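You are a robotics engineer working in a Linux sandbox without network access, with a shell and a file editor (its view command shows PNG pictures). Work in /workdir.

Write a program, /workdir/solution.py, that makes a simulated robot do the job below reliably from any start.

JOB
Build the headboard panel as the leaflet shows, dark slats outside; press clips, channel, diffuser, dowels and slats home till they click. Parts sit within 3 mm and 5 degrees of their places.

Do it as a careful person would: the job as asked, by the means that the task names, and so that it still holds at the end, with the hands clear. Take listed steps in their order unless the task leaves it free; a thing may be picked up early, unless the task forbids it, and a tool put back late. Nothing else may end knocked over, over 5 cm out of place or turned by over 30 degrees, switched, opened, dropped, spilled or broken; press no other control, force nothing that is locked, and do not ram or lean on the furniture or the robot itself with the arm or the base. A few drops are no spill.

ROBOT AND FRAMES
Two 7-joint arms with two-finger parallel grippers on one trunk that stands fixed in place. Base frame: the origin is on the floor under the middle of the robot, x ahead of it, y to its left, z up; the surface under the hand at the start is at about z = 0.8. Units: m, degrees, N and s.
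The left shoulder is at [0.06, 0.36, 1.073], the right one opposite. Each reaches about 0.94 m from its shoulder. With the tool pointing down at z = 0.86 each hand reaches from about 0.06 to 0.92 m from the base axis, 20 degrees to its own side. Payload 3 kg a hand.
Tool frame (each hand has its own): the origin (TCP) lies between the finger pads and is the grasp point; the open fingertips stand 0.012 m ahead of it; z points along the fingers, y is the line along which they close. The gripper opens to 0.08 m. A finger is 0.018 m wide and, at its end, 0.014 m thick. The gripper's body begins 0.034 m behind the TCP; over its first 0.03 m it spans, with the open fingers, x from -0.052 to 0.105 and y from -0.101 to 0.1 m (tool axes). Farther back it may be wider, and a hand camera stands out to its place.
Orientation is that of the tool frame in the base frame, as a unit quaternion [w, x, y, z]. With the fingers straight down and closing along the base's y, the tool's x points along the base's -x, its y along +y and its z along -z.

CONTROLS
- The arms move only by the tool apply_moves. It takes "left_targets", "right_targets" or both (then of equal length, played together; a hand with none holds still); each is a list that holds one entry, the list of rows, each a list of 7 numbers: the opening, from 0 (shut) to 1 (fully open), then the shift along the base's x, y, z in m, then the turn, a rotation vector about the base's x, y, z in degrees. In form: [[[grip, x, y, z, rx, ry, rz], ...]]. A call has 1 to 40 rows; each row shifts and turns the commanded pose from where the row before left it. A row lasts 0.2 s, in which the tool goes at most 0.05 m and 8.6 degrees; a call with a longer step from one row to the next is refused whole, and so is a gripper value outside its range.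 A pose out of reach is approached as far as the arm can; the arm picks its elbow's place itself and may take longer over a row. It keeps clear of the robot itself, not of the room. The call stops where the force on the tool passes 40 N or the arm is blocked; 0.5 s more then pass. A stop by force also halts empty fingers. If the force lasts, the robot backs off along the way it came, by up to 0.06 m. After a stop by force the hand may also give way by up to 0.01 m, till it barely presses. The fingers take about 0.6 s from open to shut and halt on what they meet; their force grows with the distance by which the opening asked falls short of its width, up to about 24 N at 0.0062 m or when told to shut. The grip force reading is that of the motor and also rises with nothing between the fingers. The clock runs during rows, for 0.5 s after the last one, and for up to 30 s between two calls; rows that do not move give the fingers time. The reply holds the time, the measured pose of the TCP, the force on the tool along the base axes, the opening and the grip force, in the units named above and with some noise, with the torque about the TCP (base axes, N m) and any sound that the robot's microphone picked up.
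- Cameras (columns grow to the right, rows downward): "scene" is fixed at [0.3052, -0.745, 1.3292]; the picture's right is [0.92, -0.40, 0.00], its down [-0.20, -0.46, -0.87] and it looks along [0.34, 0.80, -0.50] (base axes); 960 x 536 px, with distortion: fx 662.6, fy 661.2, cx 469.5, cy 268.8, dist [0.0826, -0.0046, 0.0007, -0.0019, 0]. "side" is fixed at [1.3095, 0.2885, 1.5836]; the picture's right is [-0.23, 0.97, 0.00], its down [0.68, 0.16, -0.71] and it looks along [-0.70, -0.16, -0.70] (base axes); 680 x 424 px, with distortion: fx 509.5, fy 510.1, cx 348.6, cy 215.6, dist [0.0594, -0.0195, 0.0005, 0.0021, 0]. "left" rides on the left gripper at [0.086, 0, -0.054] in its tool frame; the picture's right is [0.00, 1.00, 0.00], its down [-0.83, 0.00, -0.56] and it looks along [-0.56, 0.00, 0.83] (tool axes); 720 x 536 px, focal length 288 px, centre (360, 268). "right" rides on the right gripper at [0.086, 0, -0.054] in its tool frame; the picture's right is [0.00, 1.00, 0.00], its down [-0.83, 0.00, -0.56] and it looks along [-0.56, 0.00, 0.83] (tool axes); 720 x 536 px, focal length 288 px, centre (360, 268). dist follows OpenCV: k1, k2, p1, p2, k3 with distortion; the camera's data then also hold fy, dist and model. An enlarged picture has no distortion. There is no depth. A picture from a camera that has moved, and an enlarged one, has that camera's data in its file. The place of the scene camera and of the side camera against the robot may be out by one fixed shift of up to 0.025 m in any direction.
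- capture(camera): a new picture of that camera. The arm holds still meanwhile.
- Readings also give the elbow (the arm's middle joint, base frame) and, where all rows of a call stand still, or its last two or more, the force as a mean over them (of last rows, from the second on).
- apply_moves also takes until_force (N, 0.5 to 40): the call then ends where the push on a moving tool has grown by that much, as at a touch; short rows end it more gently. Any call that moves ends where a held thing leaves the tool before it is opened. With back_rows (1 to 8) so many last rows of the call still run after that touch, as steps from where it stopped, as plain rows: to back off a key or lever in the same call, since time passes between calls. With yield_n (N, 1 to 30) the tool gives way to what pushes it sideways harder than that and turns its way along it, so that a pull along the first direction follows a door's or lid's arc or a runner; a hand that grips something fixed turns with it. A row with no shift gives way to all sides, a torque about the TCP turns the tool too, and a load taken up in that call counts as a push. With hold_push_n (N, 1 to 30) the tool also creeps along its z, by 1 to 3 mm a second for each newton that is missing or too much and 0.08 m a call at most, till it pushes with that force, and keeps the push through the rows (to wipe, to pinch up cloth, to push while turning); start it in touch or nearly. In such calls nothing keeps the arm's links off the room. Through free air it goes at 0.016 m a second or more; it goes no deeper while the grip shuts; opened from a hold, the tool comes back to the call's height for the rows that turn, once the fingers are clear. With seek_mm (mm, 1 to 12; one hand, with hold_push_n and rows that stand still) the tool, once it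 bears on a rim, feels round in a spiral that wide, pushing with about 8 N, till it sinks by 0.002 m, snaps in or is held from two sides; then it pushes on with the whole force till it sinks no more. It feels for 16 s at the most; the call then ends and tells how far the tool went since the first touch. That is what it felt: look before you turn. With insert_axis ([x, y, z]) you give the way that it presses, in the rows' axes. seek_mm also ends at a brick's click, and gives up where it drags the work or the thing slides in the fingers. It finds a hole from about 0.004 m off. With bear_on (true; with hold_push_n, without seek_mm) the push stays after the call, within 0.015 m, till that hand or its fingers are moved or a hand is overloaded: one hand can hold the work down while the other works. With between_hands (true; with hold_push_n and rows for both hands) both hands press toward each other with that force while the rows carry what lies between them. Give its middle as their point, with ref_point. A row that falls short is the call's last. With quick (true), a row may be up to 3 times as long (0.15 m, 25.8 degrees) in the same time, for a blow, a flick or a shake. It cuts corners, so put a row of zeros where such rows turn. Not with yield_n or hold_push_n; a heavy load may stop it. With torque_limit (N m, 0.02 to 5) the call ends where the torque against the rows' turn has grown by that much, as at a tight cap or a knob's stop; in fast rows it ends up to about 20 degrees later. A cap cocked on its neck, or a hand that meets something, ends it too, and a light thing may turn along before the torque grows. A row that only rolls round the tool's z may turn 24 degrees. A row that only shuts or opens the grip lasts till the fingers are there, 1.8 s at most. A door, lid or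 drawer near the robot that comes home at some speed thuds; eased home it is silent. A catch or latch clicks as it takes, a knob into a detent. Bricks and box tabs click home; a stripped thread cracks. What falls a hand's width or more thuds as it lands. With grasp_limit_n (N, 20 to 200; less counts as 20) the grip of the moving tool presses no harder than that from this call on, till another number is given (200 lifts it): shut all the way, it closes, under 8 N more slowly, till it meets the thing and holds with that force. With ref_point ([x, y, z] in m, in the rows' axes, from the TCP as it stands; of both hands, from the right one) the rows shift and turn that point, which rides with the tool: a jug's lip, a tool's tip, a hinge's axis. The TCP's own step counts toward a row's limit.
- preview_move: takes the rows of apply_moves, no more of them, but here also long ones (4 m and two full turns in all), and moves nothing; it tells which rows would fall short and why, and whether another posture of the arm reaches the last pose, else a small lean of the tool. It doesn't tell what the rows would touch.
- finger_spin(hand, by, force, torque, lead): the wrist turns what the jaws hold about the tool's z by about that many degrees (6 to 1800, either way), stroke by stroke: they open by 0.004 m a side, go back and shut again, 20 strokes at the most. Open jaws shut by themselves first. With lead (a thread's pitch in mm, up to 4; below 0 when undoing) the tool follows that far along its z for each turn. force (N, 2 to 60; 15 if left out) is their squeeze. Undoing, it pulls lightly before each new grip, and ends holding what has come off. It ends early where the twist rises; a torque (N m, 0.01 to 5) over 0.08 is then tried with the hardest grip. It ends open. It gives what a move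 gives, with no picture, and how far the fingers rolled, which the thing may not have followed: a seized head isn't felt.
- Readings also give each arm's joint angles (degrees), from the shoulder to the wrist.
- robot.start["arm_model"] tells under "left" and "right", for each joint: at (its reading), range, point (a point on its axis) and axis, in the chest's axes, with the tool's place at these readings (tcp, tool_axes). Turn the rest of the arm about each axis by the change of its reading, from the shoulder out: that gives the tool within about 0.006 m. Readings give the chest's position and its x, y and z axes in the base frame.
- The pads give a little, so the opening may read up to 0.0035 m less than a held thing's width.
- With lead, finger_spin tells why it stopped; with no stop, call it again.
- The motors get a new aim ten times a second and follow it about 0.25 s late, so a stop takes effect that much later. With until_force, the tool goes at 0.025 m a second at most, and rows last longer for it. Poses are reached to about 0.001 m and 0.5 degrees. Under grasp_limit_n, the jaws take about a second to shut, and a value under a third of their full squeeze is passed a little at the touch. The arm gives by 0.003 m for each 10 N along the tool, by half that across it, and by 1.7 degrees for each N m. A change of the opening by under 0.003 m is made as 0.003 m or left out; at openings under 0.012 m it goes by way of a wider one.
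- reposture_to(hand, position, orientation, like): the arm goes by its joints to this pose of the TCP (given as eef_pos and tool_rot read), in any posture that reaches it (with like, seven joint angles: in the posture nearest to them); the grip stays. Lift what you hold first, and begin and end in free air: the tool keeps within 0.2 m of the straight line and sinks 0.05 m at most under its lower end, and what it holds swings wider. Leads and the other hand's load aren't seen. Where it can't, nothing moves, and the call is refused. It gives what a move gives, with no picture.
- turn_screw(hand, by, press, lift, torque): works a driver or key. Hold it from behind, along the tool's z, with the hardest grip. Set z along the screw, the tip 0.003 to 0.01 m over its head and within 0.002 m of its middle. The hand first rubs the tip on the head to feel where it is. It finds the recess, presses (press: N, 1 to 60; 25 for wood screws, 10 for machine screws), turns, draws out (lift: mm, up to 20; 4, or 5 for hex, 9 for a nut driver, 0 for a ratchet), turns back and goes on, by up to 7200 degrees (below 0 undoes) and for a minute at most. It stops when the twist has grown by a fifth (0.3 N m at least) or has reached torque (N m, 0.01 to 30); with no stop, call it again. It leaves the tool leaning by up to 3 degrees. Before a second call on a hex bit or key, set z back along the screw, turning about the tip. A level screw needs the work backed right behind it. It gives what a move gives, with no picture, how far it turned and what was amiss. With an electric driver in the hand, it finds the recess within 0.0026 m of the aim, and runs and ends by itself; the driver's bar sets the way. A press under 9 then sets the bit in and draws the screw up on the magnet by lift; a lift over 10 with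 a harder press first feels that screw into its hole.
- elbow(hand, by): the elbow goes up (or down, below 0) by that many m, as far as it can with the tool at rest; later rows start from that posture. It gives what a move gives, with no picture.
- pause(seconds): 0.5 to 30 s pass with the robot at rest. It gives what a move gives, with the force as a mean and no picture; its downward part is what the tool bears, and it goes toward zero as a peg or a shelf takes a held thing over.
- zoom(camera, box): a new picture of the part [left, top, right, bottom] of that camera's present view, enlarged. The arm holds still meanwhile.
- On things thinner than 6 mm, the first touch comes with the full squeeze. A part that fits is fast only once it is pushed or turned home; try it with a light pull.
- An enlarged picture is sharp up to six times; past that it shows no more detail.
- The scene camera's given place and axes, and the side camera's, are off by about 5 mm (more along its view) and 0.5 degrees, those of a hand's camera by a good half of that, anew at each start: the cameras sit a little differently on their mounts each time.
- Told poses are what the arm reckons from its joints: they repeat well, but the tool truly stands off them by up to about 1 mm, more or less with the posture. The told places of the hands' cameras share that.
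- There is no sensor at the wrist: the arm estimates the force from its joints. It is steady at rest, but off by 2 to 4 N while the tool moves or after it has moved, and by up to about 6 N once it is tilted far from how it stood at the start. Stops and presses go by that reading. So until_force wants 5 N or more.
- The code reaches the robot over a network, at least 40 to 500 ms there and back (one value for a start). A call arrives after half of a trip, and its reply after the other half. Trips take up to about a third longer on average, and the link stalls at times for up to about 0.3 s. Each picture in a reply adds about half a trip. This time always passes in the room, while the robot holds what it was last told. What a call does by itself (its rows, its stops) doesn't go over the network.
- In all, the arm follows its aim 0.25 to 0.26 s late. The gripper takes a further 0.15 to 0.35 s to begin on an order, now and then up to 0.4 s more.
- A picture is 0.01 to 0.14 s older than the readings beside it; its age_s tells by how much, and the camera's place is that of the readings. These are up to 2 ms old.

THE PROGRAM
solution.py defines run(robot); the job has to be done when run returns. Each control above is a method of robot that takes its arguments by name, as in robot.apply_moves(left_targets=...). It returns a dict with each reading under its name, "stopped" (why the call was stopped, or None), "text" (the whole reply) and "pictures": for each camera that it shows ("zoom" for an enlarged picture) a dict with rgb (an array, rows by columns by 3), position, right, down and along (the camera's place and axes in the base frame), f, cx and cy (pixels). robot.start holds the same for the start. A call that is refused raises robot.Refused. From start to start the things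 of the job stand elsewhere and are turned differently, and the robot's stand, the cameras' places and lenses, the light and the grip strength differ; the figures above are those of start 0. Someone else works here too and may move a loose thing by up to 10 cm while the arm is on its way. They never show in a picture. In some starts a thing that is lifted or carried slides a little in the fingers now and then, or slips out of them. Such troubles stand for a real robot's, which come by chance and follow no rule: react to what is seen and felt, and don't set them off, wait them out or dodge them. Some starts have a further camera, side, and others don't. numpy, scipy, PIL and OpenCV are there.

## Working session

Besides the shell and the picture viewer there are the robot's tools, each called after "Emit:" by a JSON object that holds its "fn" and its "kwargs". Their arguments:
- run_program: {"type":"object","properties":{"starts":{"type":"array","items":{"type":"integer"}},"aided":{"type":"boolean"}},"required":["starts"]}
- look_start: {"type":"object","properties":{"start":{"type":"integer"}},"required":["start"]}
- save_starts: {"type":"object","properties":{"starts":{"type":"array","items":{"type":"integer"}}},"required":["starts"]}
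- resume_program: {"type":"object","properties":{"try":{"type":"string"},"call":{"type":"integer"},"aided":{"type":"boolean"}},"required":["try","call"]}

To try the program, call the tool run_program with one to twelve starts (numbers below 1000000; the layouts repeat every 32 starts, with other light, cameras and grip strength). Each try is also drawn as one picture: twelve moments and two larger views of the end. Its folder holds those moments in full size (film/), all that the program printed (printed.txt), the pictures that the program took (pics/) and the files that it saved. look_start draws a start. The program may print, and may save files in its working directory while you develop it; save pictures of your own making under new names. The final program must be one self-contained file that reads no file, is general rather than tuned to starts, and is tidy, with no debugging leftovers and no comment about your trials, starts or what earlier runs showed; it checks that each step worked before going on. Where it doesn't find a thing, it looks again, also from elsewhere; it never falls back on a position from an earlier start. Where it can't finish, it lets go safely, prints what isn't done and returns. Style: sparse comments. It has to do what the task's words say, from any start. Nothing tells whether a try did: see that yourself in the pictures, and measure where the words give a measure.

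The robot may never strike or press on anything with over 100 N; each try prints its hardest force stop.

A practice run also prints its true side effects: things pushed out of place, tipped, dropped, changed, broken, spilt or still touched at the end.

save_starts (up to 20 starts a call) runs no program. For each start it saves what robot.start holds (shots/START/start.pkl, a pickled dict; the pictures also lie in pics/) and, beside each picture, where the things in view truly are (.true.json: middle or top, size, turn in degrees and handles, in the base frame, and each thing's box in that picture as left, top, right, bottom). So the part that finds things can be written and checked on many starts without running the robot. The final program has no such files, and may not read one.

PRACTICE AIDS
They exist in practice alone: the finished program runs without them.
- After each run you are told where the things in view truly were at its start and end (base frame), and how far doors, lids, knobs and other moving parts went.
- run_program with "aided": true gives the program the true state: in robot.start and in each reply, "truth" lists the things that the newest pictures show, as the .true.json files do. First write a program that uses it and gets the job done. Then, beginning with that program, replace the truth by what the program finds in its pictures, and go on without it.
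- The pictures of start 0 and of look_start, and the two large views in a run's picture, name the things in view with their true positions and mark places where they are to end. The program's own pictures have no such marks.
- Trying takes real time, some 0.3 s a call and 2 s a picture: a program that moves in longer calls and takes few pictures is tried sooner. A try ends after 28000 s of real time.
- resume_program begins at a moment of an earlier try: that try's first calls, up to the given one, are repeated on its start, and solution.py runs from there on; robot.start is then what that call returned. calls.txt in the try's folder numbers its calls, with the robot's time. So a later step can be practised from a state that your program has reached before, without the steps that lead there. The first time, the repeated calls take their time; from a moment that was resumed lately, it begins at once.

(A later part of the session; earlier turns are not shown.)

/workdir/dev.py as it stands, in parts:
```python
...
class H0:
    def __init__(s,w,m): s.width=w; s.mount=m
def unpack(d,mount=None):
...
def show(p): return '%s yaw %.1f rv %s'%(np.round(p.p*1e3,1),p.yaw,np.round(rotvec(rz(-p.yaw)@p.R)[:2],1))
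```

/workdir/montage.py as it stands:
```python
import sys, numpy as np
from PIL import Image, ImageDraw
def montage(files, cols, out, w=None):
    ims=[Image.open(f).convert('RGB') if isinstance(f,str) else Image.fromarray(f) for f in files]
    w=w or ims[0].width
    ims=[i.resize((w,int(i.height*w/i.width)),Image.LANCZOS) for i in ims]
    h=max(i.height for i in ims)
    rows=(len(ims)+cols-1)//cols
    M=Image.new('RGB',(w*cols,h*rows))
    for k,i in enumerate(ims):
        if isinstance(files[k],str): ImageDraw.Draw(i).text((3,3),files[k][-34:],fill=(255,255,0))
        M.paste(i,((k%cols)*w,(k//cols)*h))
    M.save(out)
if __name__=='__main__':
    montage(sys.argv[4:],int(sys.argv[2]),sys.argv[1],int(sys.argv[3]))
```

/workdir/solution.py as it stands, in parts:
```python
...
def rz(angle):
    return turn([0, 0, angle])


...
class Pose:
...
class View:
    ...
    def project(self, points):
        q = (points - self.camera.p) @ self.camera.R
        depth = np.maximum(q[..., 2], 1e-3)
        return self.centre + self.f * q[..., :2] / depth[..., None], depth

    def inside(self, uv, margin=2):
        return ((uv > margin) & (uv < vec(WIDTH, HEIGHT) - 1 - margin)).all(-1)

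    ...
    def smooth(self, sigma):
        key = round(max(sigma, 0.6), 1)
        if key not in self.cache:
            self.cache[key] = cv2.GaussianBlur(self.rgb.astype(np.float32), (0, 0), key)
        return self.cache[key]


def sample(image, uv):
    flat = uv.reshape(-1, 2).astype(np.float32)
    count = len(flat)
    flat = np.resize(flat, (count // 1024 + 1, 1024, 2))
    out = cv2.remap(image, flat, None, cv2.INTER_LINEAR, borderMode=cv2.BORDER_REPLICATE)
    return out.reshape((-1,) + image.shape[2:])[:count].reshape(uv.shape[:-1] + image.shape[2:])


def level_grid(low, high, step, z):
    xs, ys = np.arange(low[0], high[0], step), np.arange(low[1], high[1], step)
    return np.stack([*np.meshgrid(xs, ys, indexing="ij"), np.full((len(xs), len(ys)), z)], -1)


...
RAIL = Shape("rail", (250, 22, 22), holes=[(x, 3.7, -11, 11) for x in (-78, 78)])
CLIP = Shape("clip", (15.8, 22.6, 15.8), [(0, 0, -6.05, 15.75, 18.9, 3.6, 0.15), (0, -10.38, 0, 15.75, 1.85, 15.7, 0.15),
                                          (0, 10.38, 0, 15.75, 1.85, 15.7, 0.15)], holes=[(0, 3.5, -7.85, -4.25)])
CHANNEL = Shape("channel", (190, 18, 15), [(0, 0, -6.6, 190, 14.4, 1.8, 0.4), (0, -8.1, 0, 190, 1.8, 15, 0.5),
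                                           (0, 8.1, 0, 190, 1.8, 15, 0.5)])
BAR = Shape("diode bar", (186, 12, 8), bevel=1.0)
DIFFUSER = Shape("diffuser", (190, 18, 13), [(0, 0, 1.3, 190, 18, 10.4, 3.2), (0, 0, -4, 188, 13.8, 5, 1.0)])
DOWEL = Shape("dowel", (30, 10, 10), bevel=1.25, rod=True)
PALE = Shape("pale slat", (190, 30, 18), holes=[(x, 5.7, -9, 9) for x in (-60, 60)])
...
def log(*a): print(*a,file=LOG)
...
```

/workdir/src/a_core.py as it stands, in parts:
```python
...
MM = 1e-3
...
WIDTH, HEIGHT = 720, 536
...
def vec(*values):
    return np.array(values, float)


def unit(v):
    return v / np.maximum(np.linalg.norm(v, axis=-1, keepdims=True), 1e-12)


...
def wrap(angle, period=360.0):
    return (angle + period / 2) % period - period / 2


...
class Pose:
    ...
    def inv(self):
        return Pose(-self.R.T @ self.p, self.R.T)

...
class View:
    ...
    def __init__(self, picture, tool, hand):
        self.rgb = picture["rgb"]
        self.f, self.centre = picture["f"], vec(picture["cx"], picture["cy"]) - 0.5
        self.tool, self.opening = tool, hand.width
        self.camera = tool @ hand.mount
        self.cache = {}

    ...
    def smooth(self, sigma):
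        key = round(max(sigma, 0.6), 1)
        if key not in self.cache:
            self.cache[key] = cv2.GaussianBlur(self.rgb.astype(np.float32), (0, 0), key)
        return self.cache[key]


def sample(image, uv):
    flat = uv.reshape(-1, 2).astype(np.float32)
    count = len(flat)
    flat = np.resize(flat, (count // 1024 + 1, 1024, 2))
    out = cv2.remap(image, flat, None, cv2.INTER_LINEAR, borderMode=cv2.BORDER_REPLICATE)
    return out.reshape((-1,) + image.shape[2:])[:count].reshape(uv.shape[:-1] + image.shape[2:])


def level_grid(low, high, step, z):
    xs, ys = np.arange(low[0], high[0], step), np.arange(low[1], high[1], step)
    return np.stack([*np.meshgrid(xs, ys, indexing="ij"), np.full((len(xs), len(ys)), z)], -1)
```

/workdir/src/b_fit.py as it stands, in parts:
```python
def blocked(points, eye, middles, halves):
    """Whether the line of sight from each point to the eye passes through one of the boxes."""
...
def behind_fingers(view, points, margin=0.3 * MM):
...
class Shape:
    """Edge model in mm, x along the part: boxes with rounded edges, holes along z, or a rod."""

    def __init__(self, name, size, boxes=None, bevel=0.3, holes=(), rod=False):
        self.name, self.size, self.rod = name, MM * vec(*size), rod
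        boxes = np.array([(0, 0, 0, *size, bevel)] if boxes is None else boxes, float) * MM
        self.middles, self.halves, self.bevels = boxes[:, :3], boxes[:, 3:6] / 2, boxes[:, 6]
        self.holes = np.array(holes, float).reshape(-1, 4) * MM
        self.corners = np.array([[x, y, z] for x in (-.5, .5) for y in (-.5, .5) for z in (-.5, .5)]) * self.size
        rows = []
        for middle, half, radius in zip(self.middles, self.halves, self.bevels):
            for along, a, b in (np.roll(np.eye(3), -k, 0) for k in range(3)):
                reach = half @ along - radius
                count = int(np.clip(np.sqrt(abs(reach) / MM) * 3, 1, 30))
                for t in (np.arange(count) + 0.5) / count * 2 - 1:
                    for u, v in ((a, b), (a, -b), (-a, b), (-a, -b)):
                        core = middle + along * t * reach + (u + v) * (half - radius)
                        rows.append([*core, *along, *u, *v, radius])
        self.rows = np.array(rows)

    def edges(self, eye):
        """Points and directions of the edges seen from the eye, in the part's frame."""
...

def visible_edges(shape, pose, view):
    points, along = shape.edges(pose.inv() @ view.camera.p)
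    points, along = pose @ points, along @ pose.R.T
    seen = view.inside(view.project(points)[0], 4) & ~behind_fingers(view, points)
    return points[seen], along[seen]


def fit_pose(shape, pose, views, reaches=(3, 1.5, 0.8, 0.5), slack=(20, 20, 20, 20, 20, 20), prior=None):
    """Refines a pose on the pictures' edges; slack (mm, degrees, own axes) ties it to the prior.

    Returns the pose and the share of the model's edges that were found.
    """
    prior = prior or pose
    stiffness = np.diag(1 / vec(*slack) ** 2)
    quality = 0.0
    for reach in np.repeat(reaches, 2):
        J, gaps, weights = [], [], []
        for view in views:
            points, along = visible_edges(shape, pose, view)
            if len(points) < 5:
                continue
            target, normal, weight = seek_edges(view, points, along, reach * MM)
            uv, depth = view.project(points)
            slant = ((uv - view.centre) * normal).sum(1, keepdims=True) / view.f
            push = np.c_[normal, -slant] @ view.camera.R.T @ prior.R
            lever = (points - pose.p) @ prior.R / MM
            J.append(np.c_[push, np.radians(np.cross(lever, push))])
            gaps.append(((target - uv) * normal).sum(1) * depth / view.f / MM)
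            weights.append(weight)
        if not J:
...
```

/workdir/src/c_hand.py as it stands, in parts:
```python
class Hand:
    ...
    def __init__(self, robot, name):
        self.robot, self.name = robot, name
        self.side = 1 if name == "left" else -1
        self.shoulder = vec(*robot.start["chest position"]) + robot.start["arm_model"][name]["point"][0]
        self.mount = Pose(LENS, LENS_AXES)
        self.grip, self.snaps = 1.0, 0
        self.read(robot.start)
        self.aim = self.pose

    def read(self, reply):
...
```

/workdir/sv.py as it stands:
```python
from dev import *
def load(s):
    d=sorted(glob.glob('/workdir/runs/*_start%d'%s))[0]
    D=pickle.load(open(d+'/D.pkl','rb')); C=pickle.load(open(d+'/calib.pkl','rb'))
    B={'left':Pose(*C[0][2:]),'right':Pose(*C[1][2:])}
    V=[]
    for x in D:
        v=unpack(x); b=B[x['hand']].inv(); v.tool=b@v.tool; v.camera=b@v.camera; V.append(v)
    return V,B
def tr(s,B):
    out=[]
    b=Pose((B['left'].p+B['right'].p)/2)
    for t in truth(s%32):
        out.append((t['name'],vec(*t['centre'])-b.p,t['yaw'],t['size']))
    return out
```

View /workdir/m2.png

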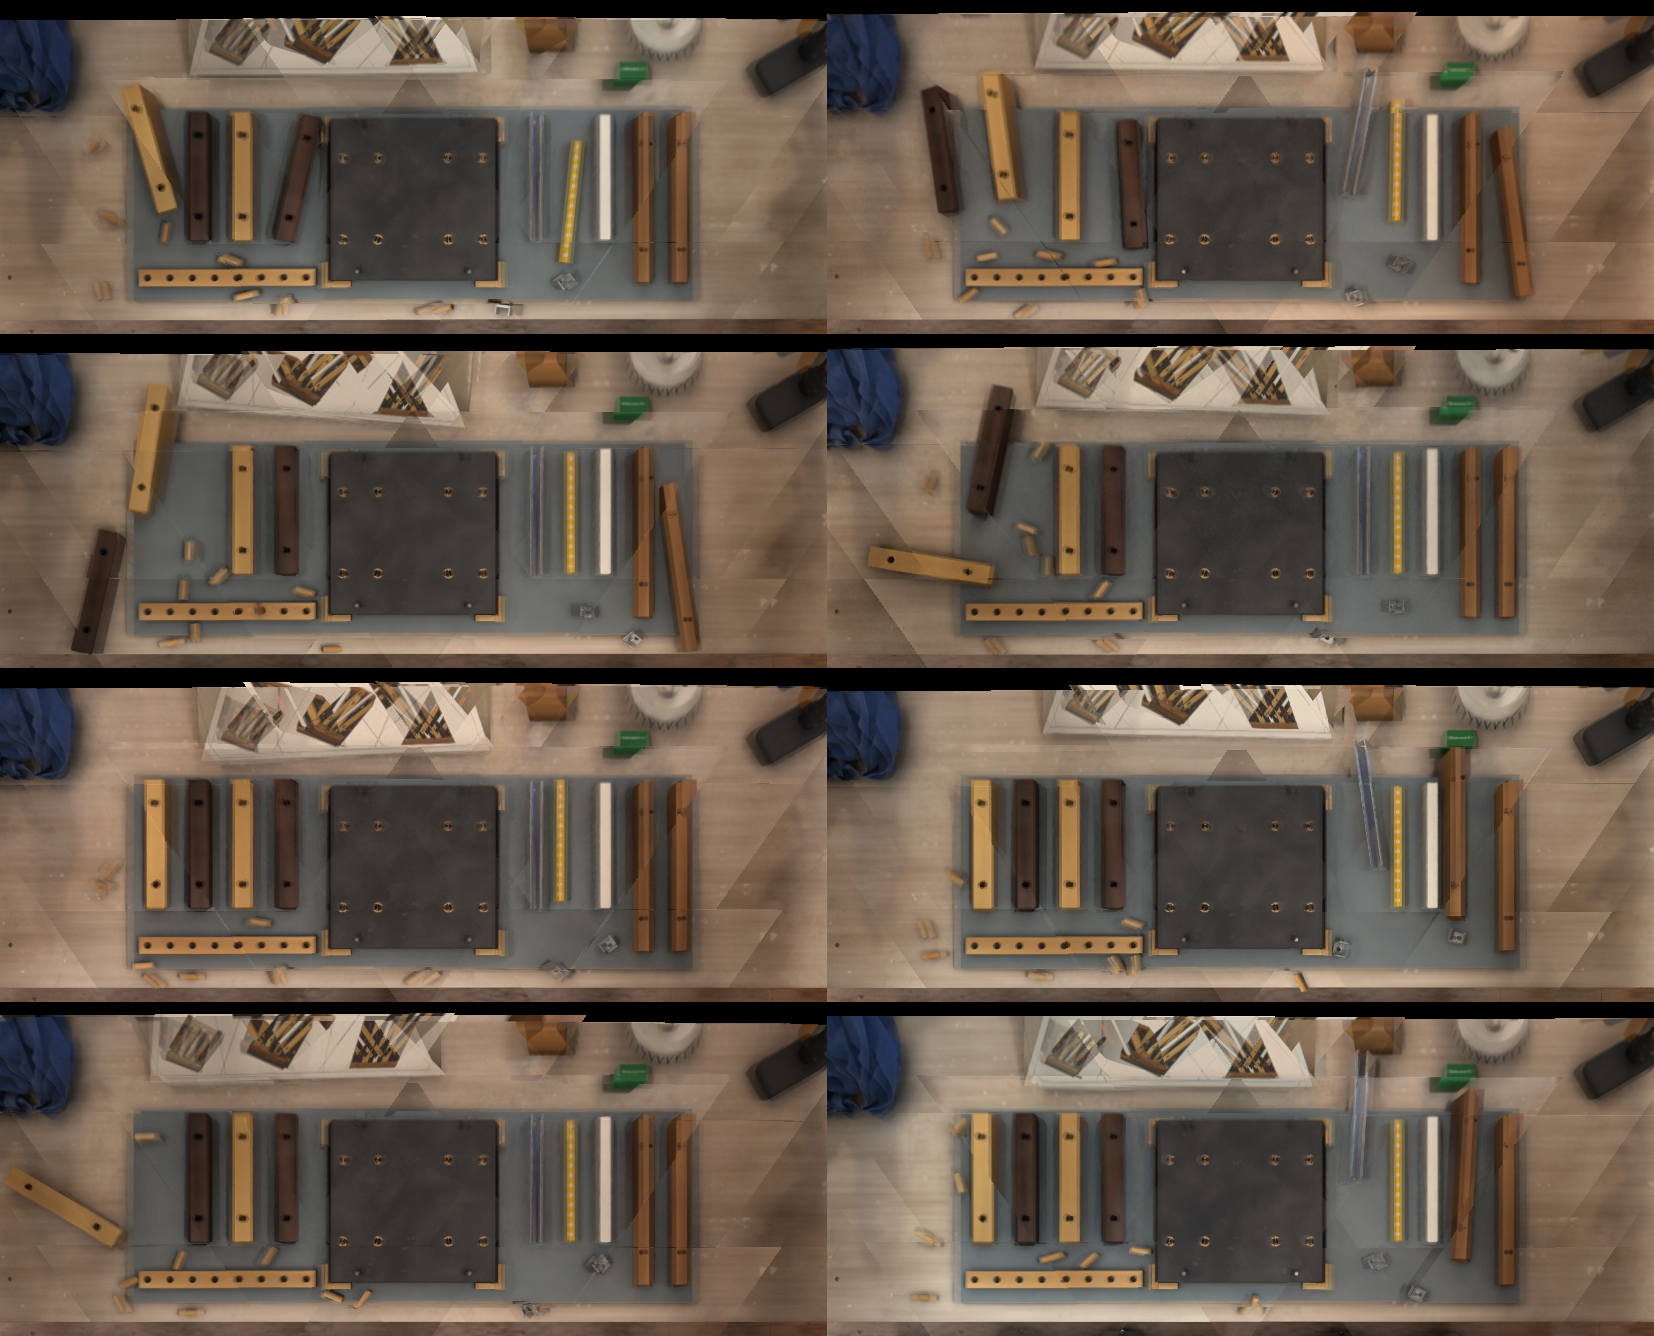

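View /workdir/m.png

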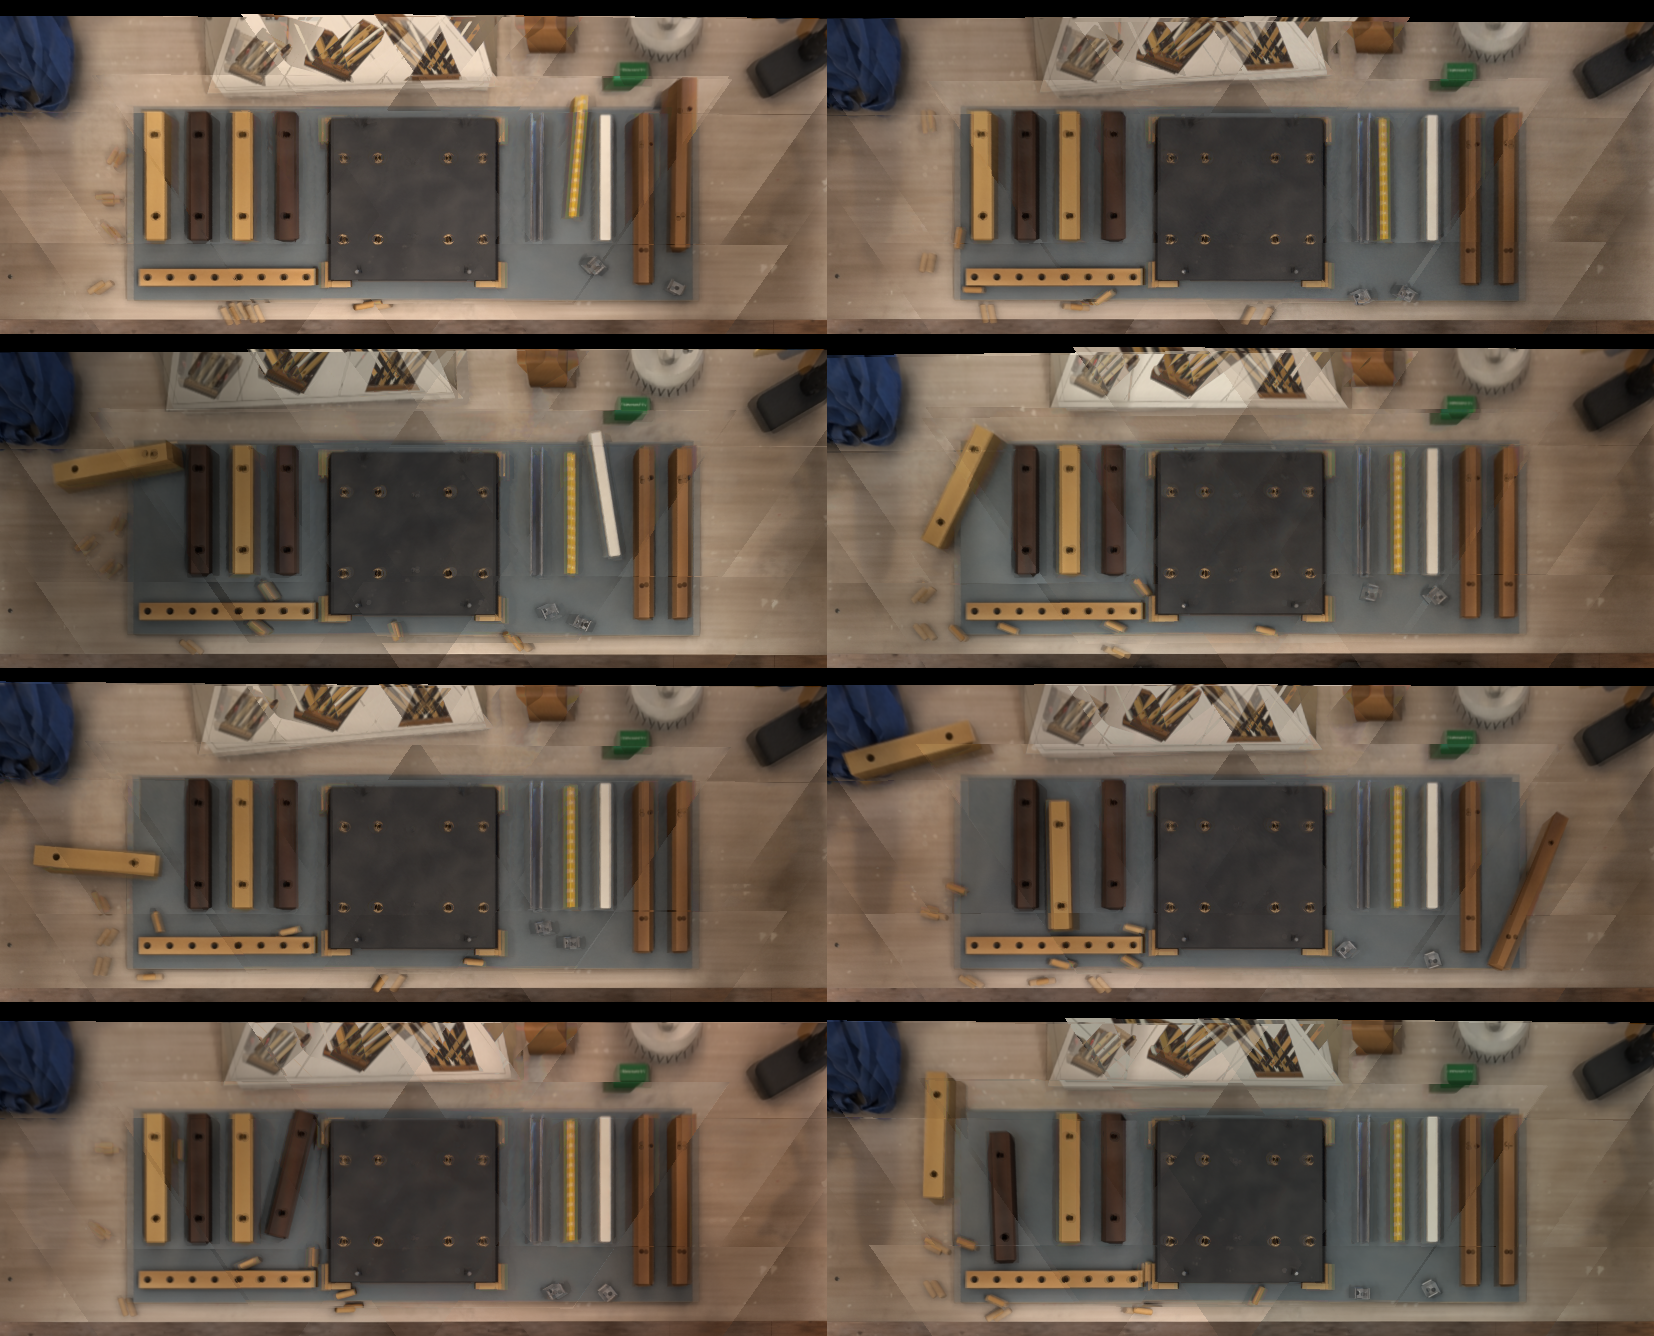

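```bash
cd /workdir; for s in 40 41 42 43 44 45 46 47; do stat -c '%w %y' runs/015_start$s/solution.py runs/015_start$s/D.pkl | cut -c12-19,48-55 | tr '\n' ' '; echo; done
cat > t.py <<'E'
from sv import *
SH={'rail':RAIL,'bar':BAR,'light':CHANNEL,'diffuser':DIFFUSER,'dowel':DOWEL,'pale':PALE,'clip':CLIP}
def feat(c): return np.stack([c[...,1],c[...,0]-c[...,2],c[...,1]-(c[...,0]+c[...,2])/2],-1)
S={}
for s in range(32,48):
    V,B=load(s)
    for i,v in enumerate(V):
        g=level_grid((-.14,-.42),(.13,.42),.005,-.018).reshape(-1,3); g=g[abs(g[:,1])>.15]
        uv=v.project(g)[0]; ok=v.inside(uv)&(uv[:,1]<345); c=np.log(sample(v.smooth(.6),uv[ok])+4)
        w=c[:,0]-c[:,2]; mat=np.median(c[w<np.percentile(w,40)],0)
        S.setdefault('matabs',[]).append(feat(mat))
        def add(n,P):
            uv=v.project(P)[0]; ok=v.inside(uv)&(uv[:,1]<345)
            if ok.all(): S.setdefault(n,[]).extend(feat(np.log(sample(v.smooth(.6),uv)+4)-mat))
        add('table',np.array([[-.17,y,-.027] for y in (-.1,-.05,.1)])); add('table2',np.array([[x,-.55,-.027] for x in (-.1,0,.1)])); add('table3',np.array([[x,.58,-.027] for x in (-.1,-.05)]))
        add('board',np.array([[0,y,0] for y in (-.1,0,.1)]));add('mat',np.array([[-.14,y,-.018] for y in (-.06,0,.06)]))
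        add('rack',np.array([[-.115,y,-.008] for y in (.179,.213,.281)]))
        if s not in (32,33,46): add('dark',np.array([[x,.19,0] for x in (0,.03,.06)]))
        for n,p,yaw,size in tr(s,B):
            k=[k for k in SH if k in n.split()][0]; sh=SH[k]
            P=Pose(p,rz(yaw+(0 if k=='rail' else 90)))@np.array([[x*sh.size[0],0,0 if k in('dowel','light','clip') else sh.size[2]/2] for x in (-.2,0,.2)])
            add(k,P)
for k,a in S.items():
    a=np.array(a); print('%-9s'%k,len(a),*[np.percentile(a[:,j],[3,16,50,84,97]) for j in range(3)])
E
python3 -W ignore t.py
```

```text
19:54:1019:54:10 19:55:5019:55:50 
19:54:4119:54:41 19:56:2319:56:23 
19:54:4119:54:41 19:56:2819:56:28 
19:54:1119:54:11 19:55:5619:55:56 
19:54:3919:54:39 19:56:1319:56:13 
19:54:1219:54:12 19:55:5719:55:57 
19:54:4219:54:42 19:56:2519:56:25 
19:54:0919:54:09 19:55:4819:55:48 
matabs    160 [4.29 4.38 4.52 4.64 4.74] [-0.07 -0.02  0.02  0.05  0.11] [-0.    0.01  0.01  0.02  0.03]
board     192 [-0.78 -0.73 -0.41 -0.25 -0.17] [0.03 0.05 0.09 0.12 0.16] [-0.04 -0.03 -0.03 -0.02 -0.01]
mat       192 [0.06 0.12 0.21 0.33 0.42] [-0.07 -0.05 -0.02  0.01  0.03] [-0.01 -0.    0.    0.01  0.01]
bar       288 [0.34 0.46 0.66 0.78 0.84] [0.35 0.39 0.48 1.51 1.62] [0.07 0.08 0.1  0.47 0.53]
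clip      300 [-0.93 -0.55  0.05  0.36  0.56] [-0.03  0.02  0.07  0.11  0.23] [-0.03 -0.02 -0.02 -0.01  0.  ]
light     276 [-0.34 -0.21  0.    0.5   0.87] [-0.3  -0.24  0.07  0.17  0.25] [-0.06 -0.05 -0.03 -0.01  0.02]
diffuser  288 [0.53 0.62 0.73 0.81 0.84] [0.15 0.16 0.19 0.22 0.24] [-0.01 -0.    0.    0.01  0.02]
dowel     1194 [-0.23  0.08  0.32  0.5   0.65] [0.61 0.66 0.74 0.81 0.89] [0.04 0.05 0.07 0.08 0.09]
table2    93 [-0.39 -0.18  0.22  0.53  0.7 ] [0.18 0.26 0.33 0.45 0.49] [-0.02 -0.01 -0.    0.    0.01]
rail      375 [-0.46 -0.35 -0.17 -0.01  0.14] [0.64 0.7  0.82 0.88 0.97] [-0.05 -0.01  0.02  0.03  0.05]
rack      102 [0.23 0.31 0.38 0.49 0.57] [0.69 0.71 0.74 0.79 0.83] [0.05 0.06 0.07 0.08 0.08]
pale      171 [-0.04  0.18  0.39  0.54  0.59] [0.7  0.72 0.79 0.84 0.88] [0.08 0.09 0.1  0.11 0.12]
table3    32 [-0.16 -0.13 -0.03  0.1   0.18] [0.37 0.38 0.41 0.44 0.48] [-0.02 -0.01 -0.01 -0.    0.  ]
dark      234 [-0.79 -0.66 -0.52 -0.37 -0.18] [0.37 0.42 0.53 0.65 0.69] [-0.12 -0.1  -0.07 -0.06 -0.04]
```

```bash
cd /workdir && python3 - <<'E'
import re
s=open('src/a_core.py').read()
s=s.replace('''        self.tool, self.opening = tool, hand.width
        self.camera = tool @ hand.mount
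''','''        self.tool, self.opening, self.neutral = tool, hand.width, hand.neutral
        self.camera = tool @ hand.mount
''')
s=s.replace('''        return self.cache[key]


def sample''','''        return self.cache[key]

    def likeness(self, shape, uv):
        """How well the colours at these pixels suit the part, from 0 to 1."""
        gaps = (tones(sample(self.smooth(0.7), uv)) - self.neutral - shape.tone) / shape.spread
        return np.exp(-0.1 * (gaps ** 2).sum(-1) ** 1.5)

    def strokes(self, radius):
        """Edge strength in eight directions, spread over the radius in pixels."""
        key = ("strokes", int(max(round(radius), 1)))
        if key not in self.cache:
            a, b = edge_field(self.smooth(1.0), 0.1)
            kernel = cv2.getStructuringElement(cv2.MORPH_ELLIPSE, (2 * key[1] + 1,) * 2)
            layers = (np.maximum(a * np.cos(t) + b * np.sin(t), 0) ** 3 / (a * a + b * b + 1e-6)
                      for t in np.arange(8, dtype=np.float32) * np.float32(np.pi / 4))
            self.cache[key] = np.array([cv2.GaussianBlur(cv2.dilate(m, kernel), (0, 0), key[1] / 2) for m in layers])
        return self.cache[key]


def tones(rgb):
    """Brightness, warmth and yellowness."""
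    return np.log(rgb + 4) @ np.float32([[0, 1, -0.5], [1, 0, 1], [0, -1, -0.5]])


def edge_field(rgb, faint):
    """Cosine and sine of twice the edges' direction, scaled by their strength (at most 1)."""
    root = np.sqrt(rgb + 4)
    du, dv = (cv2.Sobel(root, -1, *order, scale=1 / 8) for order in ((1, 0), (0, 1)))
    ones = np.ones(3, np.float32)
    a, b = (du * du - dv * dv) @ ones, 2 * (du * dv) @ ones
    scale = np.hypot(a, b) + faint ** 2
    return a / scale, b / scale


def sample''')
s=s.replace('''        key = round(max(sigma, 0.6), 1)''','''        key = round(max(float(sigma), 0.6), 1)''')
open('src/a_core.py','w').write(s)

s=open('src/b_fit.py').read()
s=s.replace('''bevel=0.3, holes=(), rod=False):
        self.name, self.size, self.rod = name, MM * vec(*size), rod
''','''bevel=0.3, holes=(), rod=False, tone=(0, 0, 0), spread=(.3, .13, .04)):
        self.name, self.size, self.rod = name, MM * vec(*size), rod
        self.tone, self.spread = np.float32(tone), np.float32(spread)
''')
s=s.replace('''def visible_edges(shape, pose, view):
    points, along = shape.edges(pose.inv() @ view.camera.p)
    points, along = pose @ points, along @ pose.R.T
    seen = view.inside(view.project(points)[0], 4) & ~behind_fingers(view, points)
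    return points[seen], along[seen]
''','''class Thing:
    def __init__(self, shape, pose):
        self.shape, self.pose = shape, pose

    def hides(self, points, eye, margin=-0.5 * MM):
        local = self.pose.inv()
        return blocked(local @ points, local @ eye, self.shape.middles, self.shape.halves + margin)

    def covers(self, points, margin=0.0):
        """Whether the points lie over or under the thing."""
        outline = cv2.convexHull(np.float32(self.pose @ self.shape.corners)[:, :2].copy())[:, 0]
        inward = unit(np.roll(outline, -1, 0) - outline)[:, ::-1] * [-1, 1]
        return (points[..., :2] @ inward.T - (outline * inward).sum(1) > -margin).all(-1)


def in_sight(view, points, others=()):
    seen = view.inside(view.project(points)[0], 4) & ~behind_fingers(view, points)
    for thing in others:
        seen &= ~thing.hides(points, view.camera.p)
    return seen


def visible_edges(shape, pose, view, others=()):
    points, along = shape.edges(pose.inv() @ view.camera.p)
    points, along = pose @ points, along @ pose.R.T
    seen = in_sight(view, points, others)
    return points[seen], along[seen]


def support(shape, pose, views, blur, shifts=np.zeros((1, 3)), others=()):
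    """Share of the edges that the pictures show, for each shift; edges along and across count alike."""
    sums, counts = np.zeros((2, len(shifts))), np.zeros((2, 1))
    for view in views:
        points, along = visible_edges(shape, pose, view, others)
        if len(points) < 5:
            continue
        uv, depth = view.project(points)
        du, dv = (view.project(points + 0.1 * MM * along)[0] - uv).T
        layer = np.round(np.arctan2(du, -dv) / (np.pi / 8)).astype(int) % 8
        u, v = np.round(view.project(points + shifts[:, None])[0]).astype(int).T
        found = view.strokes(blur * view.f / np.median(depth))[layer[:, None], v.clip(0, HEIGHT - 1), u.clip(0, WIDTH - 1)]
        lengthwise = abs(along @ pose.R[:, 0]) > 0.999
        sums += [found[lengthwise].sum(0), found[~lengthwise].sum(0)]
        counts += [[lengthwise.sum()], [(~lengthwise).sum()]]
    return (sums / (counts + 2)).mean(0)
''')
s=s.replace("slack=(20, 20, 20, 20, 20, 20), prior=None):","slack=(20, 20, 20, 20, 20, 20), others=()):").replace("    prior = prior or pose\n","    prior = pose\n").replace("points, along = visible_edges(shape, pose, view)\n            if len(points) < 5:\n                continue\n            target","points, along = visible_edges(shape, pose, view, others)\n            if len(points) < 5:\n                continue\n            target")
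i=s.index('RAIL = ')
s=s[:i]+'''RAIL = Shape("rail", (250, 22, 22), holes=[(x, 3.7, -11, 11) for x in (-78, 78)], tone=(-.17, .82, .02))
CLIP = Shape("clip", (15.8, 22.6, 15.8), [(0, 0, -6.05, 15.75, 18.9, 3.6, 0.15), (0, -10.38, 0, 15.75, 1.85, 15.7, 0.15),
                                          (0, 10.38, 0, 15.75, 1.85, 15.7, 0.15)], holes=[(0, 3.5, -7.85, -4.25)],
             tone=(0, .07, -.02), spread=(.7, .12, .04))
CHANNEL = Shape("channel", (190, 18, 15), [(0, 0, -6.6, 190, 14.4, 1.8, 0.4), (0, -8.1, 0, 190, 1.8, 15, 0.5),
                                           (0, 8.1, 0, 190, 1.8, 15, 0.5)], tone=(.1, 0, -.03), spread=(.6, .2, .04))
BAR = Shape("diode bar", (186, 12, 8), bevel=1.0, tone=(.55, 1.3, .38), spread=(.3, .5, .18))
DIFFUSER = Shape("diffuser", (190, 18, 13), [(0, 0, 1.3, 190, 18, 10.4, 3.2), (0, 0, -4, 188, 13.8, 5, 1.0)],
                 tone=(.73, .19, 0), spread=(.2, .07, .03))
DOWEL = Shape("dowel", (30, 10, 10), bevel=1.25, rod=True, tone=(.25, .76, .07), spread=(.4, .13, .04))
PALE = Shape("pale slat", (190, 30, 18), holes=[(x, 5.7, -9, 9) for x in (-60, 60)], tone=(.35, .79, .10))
DARK = Shape("dark slat", (190, 30, 18), holes=[(x, 5.7, -9, 9) for x in (-60, 60)], tone=(-.55, .55, -.07),
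             spread=(.3, .16, .045))
RACK = Shape("rack", (265, 25.5, 10), holes=[(34 * k - 119, 5.5, -5, 5) for k in range(8)], tone=(.38, .74, .07))


'''
open('src/b_fit.py','w').write(s)
s=open('src/c_hand.py').read()
s=s.replace("        self.grip, self.snaps = 1.0, 0\n","        self.grip, self.snaps, self.neutral = 1.0, 0, np.zeros(3)\n")
open('src/c_hand.py','w').write(s)
s=open('dev.py').read()
s=s.replace("def __init__(s,w,m): s.width=w; s.mount=m","def __init__(s,w,m,n=0): s.width=w; s.mount=m; s.neutral=n")
open('dev.py','w').write(s)
E
cat > src/e_find.py <<'E'
MAT, TABLE = -18 * MM, -27 * MM
AREA = vec(-0.2, -0.66), vec(0.28, 0.70)


def mat_tone(views, board):
    """Colour of the mat, which serves as the camera's grey card."""
    grid = level_grid((-0.14, -0.42), (0.13, 0.42), 5 * MM, MAT).reshape(-1, 3)
    points = board @ grid[abs(grid[:, 1]) > 0.15]
    found = np.concatenate([tones(sample(v.smooth(0.7), v.project(points[in_sight(v, points)])[0])) for v in views])
    return np.median(found[found[:, 1] < np.percentile(found[:, 1], 40)], 0)


def plan_view(shape, views, grid, faint):
    """Edges and colour likeness on a level grid, as a mean over the pictures."""
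    total, weights = np.zeros(grid.shape, np.float32), np.full(grid.shape[:2], 1e-3, np.float32)
    for view in views:
        coarse = grid[::8, ::8]
        seen = in_sight(view, coarse.reshape(-1, 3)).reshape(coarse.shape[:2])
        seen = ndi.binary_erosion(seen, border_value=1) * unit(view.camera.p - coarse)[..., 2] ** 6
        if not seen.any():
            continue
        weight = np.kron(np.float32(seen), np.ones((8, 8), np.float32))[:len(grid), :grid.shape[1]]
        box = ndi.find_objects(np.uint8(weight > 0))[0]
        uv = view.project(grid[box])[0]
        maps = np.dstack([*edge_field(sample(view.smooth(1.0), uv), faint), view.likeness(shape, uv)])
        total[box] += maps * weight[box][..., None]
        weights[box] += weight[box]
    return total / weights[..., None]


def outlines(maps, length, width, angles):
    """Places (row, column, angle) where a rectangle's edges and colour show, the best first."""
    rows, columns = np.nonzero(cv2.blur(maps[..., 2], (int(width),) * 2) > 0.25)
    if not len(rows):
        return []
    spots, found = np.c_[columns, rows].astype(float), []
    half_length, half_width = int(round(length / 2)), int(round(width / 2))
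    for angle in angles:
        c, s = np.cos(np.radians(angle)), np.sin(np.radians(angle))
        axes = np.array([[s, c], [c, -s]])
        low, high = (spots @ axes.T).min(0) - width, (spots @ axes.T).max(0) + width
        a, b, colour = cv2.split(cv2.warpAffine(maps, np.c_[axes, -low], tuple(np.int32(high - low))))
        lengthwise = a * np.float32(c * c - s * s) - b * np.float32(2 * c * s)
        sides = cv2.blur(lengthwise, (2 * half_length + 1, 1))
        ends = cv2.blur(-lengthwise, (1, 2 * half_width - 1))
        left, right = np.roll(sides, half_width, 0), np.roll(sides, -half_width, 0)
        score = np.minimum(left, right) + 0.3 * (left + right + np.roll(ends, half_length, 1) + np.roll(ends, -half_length, 1))
        score = (score + 0.5) * cv2.blur(colour, (2 * half_length - 1, 2 * half_width - 1))
        for v, u in np.argwhere((score == cv2.dilate(score, np.ones((2 * half_width + 1,) * 2))) & (score > 0.4)):
            found.append((score[v, u], *((vec(u, v) + low) @ axes)[::-1], angle))
    return sorted(found, reverse=True)


def colour_share(shape, pose, views, others=()):
    top = 0 if shape.rod else shape.size[2] / 2
    points = pose @ np.array([[x * shape.size[0], y * shape.size[1], top]
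                              for x in np.linspace(-.42, .42, 12) for y in (-.25, .25)])
    found = np.concatenate([view.likeness(shape, view.project(points[in_sight(view, points, others)])[0]) for view in views])
    return found.sum() / (len(found) + 1)


def proposals(shape, views, board, base, others):
    """Poses where the part may lie on this level, the likeliest first."""
    step, turn_step = (1.25 * MM, 15) if shape.rod else (2 * MM, 3)
    grid = board @ level_grid(*AREA, step, base + shape.size[2] * (0.6 if shape.rod else 1))
    maps = plan_view(shape, views, grid, 0.15)
    for thing in others:
        maps[..., 2][thing.covers(grid)] = 0
    poses = []
    for score, row, column, angle in outlines(maps, *shape.size[:2] / step, range(0, 180, turn_step)):
        pose = board @ Pose([*(AREA[0] + step * vec(row, column)), base + shape.size[2] / 2], rz(angle))
        if all(np.linalg.norm((pose.p - p.p) @ p.R / shape.size) > 0.4 or abs(wrap(pose.yaw - p.yaw, 180)) > 3 * turn_step
               for p in poses):
            pose.score = score
            poses.append(pose)
        if len(poses) > 30:
            break
    return poses


E
cat > t.py <<'E'
from sv import *
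import time
SH={'rail':RAIL,'bar':BAR,'light':CHANNEL,'diffuser':DIFFUSER,'dowel':DOWEL,'pale':PALE,'clip':CLIP}
I=Pose([0,0,0])
for s in map(int,sys.argv[1:]):
    V,B=load(s)
    for W in (V[:5],V[5:]):
        n=mat_tone(W,I)
        for v in W: v.neutral=n
    for sh in (RACK,RAIL,PALE,DARK,BAR,DIFFUSER,CHANNEL):
        t=time.time(); P=proposals(sh,V,I,MAT,[]); t1=time.time()-t
        print(s,sh.name,len(P),'%.1fs'%t1)
        for p in P[:4]:
            t=time.time(); f,q=fit_pose(sh,p,V,reaches=(4,2,1),slack=(5,5,8,5,5,3))
            print('   %.2f'%p.score,show(p)[:30],'->',show(f),'q %.2f sup %.2f col %.2f'%(q,support(sh,f,V,MM)[0],colour_share(sh,f,V)),'%.1fs'%(time.time()-t))
E
python3 t.py 33
```

```text
33 rack 20 0.3s
   2.12 [-114.5  280.5  -13. ] yaw 90. -> [-114.4  280.5  -13.6] yaw 90.0 rv [-7.1  0.4] q 0.42 sup 0.95 col 0.93 0.2s
   0.93 [  2.5 254.5 -13. ] yaw 0.0 rv -> [  4.8 253.9 -13.8] yaw -0.1 rv [ 2.6 -0. ] q 0.24 sup 0.40 col 0.55 0.2s
   0.88 [131.6 364.1 -13. ] yaw 6.0 rv -> [133.5 364.6 -14.4] yaw 6.9 rv [-4.8 -0.3] q 0.15 sup 0.38 col 0.47 0.1s
   0.68 [-116.   298.5  -13. ] yaw 99. -> [-116.4  298.2  -12.7] yaw 98.9 rv [3.9 0.1] q 0.20 sup 0.34 col 0.59 0.1s
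33 rail 14 0.3s
   2.04 [   0. -346.   -7.] yaw 0.0 rv -> [  -0.2 -345.3   -7.5] yaw -0.1 rv [-2.2  0.1] q 0.48 sup 0.87 col 0.83 0.2s
   1.91 [ -20.7 -408.7   -7. ] yaw 9.0 -> [ -20.2 -408.4   -7.9] yaw 7.6 rv [-2.1 -0. ] q 0.53 sup 0.90 col 0.83 0.0s
   1.05 [-116.  290.   -7.] yaw 90.0 r -> [-116.2  287.4   -5.9] yaw 89.9 rv [-0.7  0.5] q 0.44 sup 0.64 col 0.49 0.0s
   0.63 [ -28.  -415.6   -7. ] yaw 177 -> [ -27.4 -416.    -6.9] yaw 176.5 rv [1.5 0.3] q 0.20 sup 0.44 col 0.37 0.0s
33 pale slat 20 0.2s
   2.11 [ 34. 256.  -9.] yaw 0.0 rv [0 -> [ 34.8 255.7  -9. ] yaw 0.0 rv [ 2. -0.] q 0.48 sup 0.91 col 0.89 0.1s
   2.01 [ 94.5 360.9  -9. ] yaw 6.0 rv -> [ 95.9 360.4  -8.8] yaw 7.5 rv [1.4 0.2] q 0.44 sup 0.85 col 0.89 0.0s
   1.14 [-116.  238.   -9.] yaw 90.0 r -> [-115.9  236.   -10.1] yaw 89.3 rv [4.5 2.9] q 0.28 sup 0.59 col 0.85 0.0s
   1.14 [-116.  318.   -9.] yaw 90.0 r -> [-115.8  317.9   -8.1] yaw 89.8 rv [ 3.9 -1.6] q 0.32 sup 0.59 col 0.83 0.0s
33 dark slat 10 0.5s
   1.90 [ 21.2 163.9  -9. ] yaw 3.0 rv -> [ 22.8 164.3  -9.8] yaw 3.4 rv [-0.1  0.1] q 0.40 sup 0.89 col 0.84 0.1s
   1.58 [ 75.7 450.3  -9. ] yaw 9.0 rv -> [ 76.5 451.5 -13.4] yaw 9.5 rv [-10.4   2.1] q 0.41 sup 0.85 col 0.77 0.0s
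   0.80 [ 77.5 441.7  -9. ] yaw 177.0  -> [ 76.9 441.6  -8.9] yaw 177.3 rv [-1.5  0.5] q 0.20 sup 0.52 col 0.54 0.0s
   0.74 [ 20.3 163.7  -9. ] yaw 15.0 r -> [ 22.3 163.8  -9.3] yaw 13.5 rv [-2.1  0.3] q 0.23 sup 0.41 col 0.66 0.1s
33 diode bar 8 0.2s
   1.85 [  62. -236.  -14.] yaw 0.0 rv -> [  62.9 -236.2  -13.9] yaw -1.0 rv [-9.6  0.1] q 0.49 sup 0.87 col 0.70 0.0s
   0.94 [ 156.3 -239.   -14. ] yaw 177 -> [ 155.2 -238.2  -14. ] yaw 178.7 rv [8.1 0.1] q 0.27 sup 0.47 col 0.45 0.0s
   0.57 [  50.7 -230.5  -14. ] yaw 6.0 -> [  51.1 -231.   -13.7] yaw 5.0 rv [-2.8  1.3] q 0.17 sup 0.52 col 0.46 0.0s
   0.53 [ 166.9 -245.8  -14. ] yaw 171 -> [ 167.1 -244.9  -14.1] yaw 172.4 rv [-1.   0.2] q 0.17 sup 0.39 col 0.26 0.0s
33 diffuser 31 0.4s
   2.24 [  34.  -288.   -11.5] yaw 0.0 -> [  35.1 -289.   -11.2] yaw 0.0 rv [ 5.9 -0.1] q 0.57 sup 0.85 col 0.87 0.0s
   1.02 [-170.  -114.   -11.5] yaw 90. -> [-170.6 -115.2  -10.3] yaw 90.2 rv [0.6 2.3] q 0.35 sup 0.44 col 0.72 0.0s
   0.95 [-170.  -190.   -11.5] yaw 90. -> [-170.1 -192.1   -0.8] yaw 90.0 rv [-1.   0.1] q 0.38 sup 0.48 col 0.65 0.0s
   0.93 [-171.8    2.8  -11.5] yaw 93. -> [-170.6    2.1   -8.8] yaw 92.0 rv [0.8 3.6] q 0.22 sup 0.38 col 0.72 0.0s
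33 channel 31 1.1s
   1.76 [-142.   254.   -10.5] yaw 90. -> [-142.   253.1   -8.9] yaw 89.5 rv [-3.6 -0.8] q 0.32 sup 0.54 col 0.91 0.0s
   1.71 [  32.  -288.   -10.5] yaw 0.0 -> [  35.9 -289.2  -14.1] yaw -0.1 rv [-5.  0.] q 0.28 sup 0.64 col 0.66 0.1s
   1.65 [  92.5 -181.8  -10.5] yaw 171 -> [  94.9 -179.7  -11.6] yaw 170.0 rv [-5.1 -0.2] q 0.26 sup 0.56 col 0.87 0.1s
   1.60 [-142.    50.   -10.5] yaw 90. -> [-141.6   49.9  -11.7] yaw 89.5 rv [-2.5 -0.2] q 0.28 sup 0.41 col 0.93 0.1s
```

```bash
cd /workdir && cat > t2.py <<'E'
from sv import *
ims=[]
for s in (33,37,39,42):
    V,B=load(s)
    n,p,yaw,_=[t for t in tr(s,B) if 'light' in t[0]][0]; P=Pose(p,rz(yaw+90))
    for v in V[:4]:
        uv=v.project(P.p)[0].astype(int); im=cv2.copyMakeBorder(v.rgb,200,200,200,200,0)[uv[1]+200-150:uv[1]+200+110,uv[0]+200-80:uv[0]+200+80]
        ims.append(im)
montage(ims,8,'m.png',250)
E
python3 t2.py
```

```text
(no output)
```

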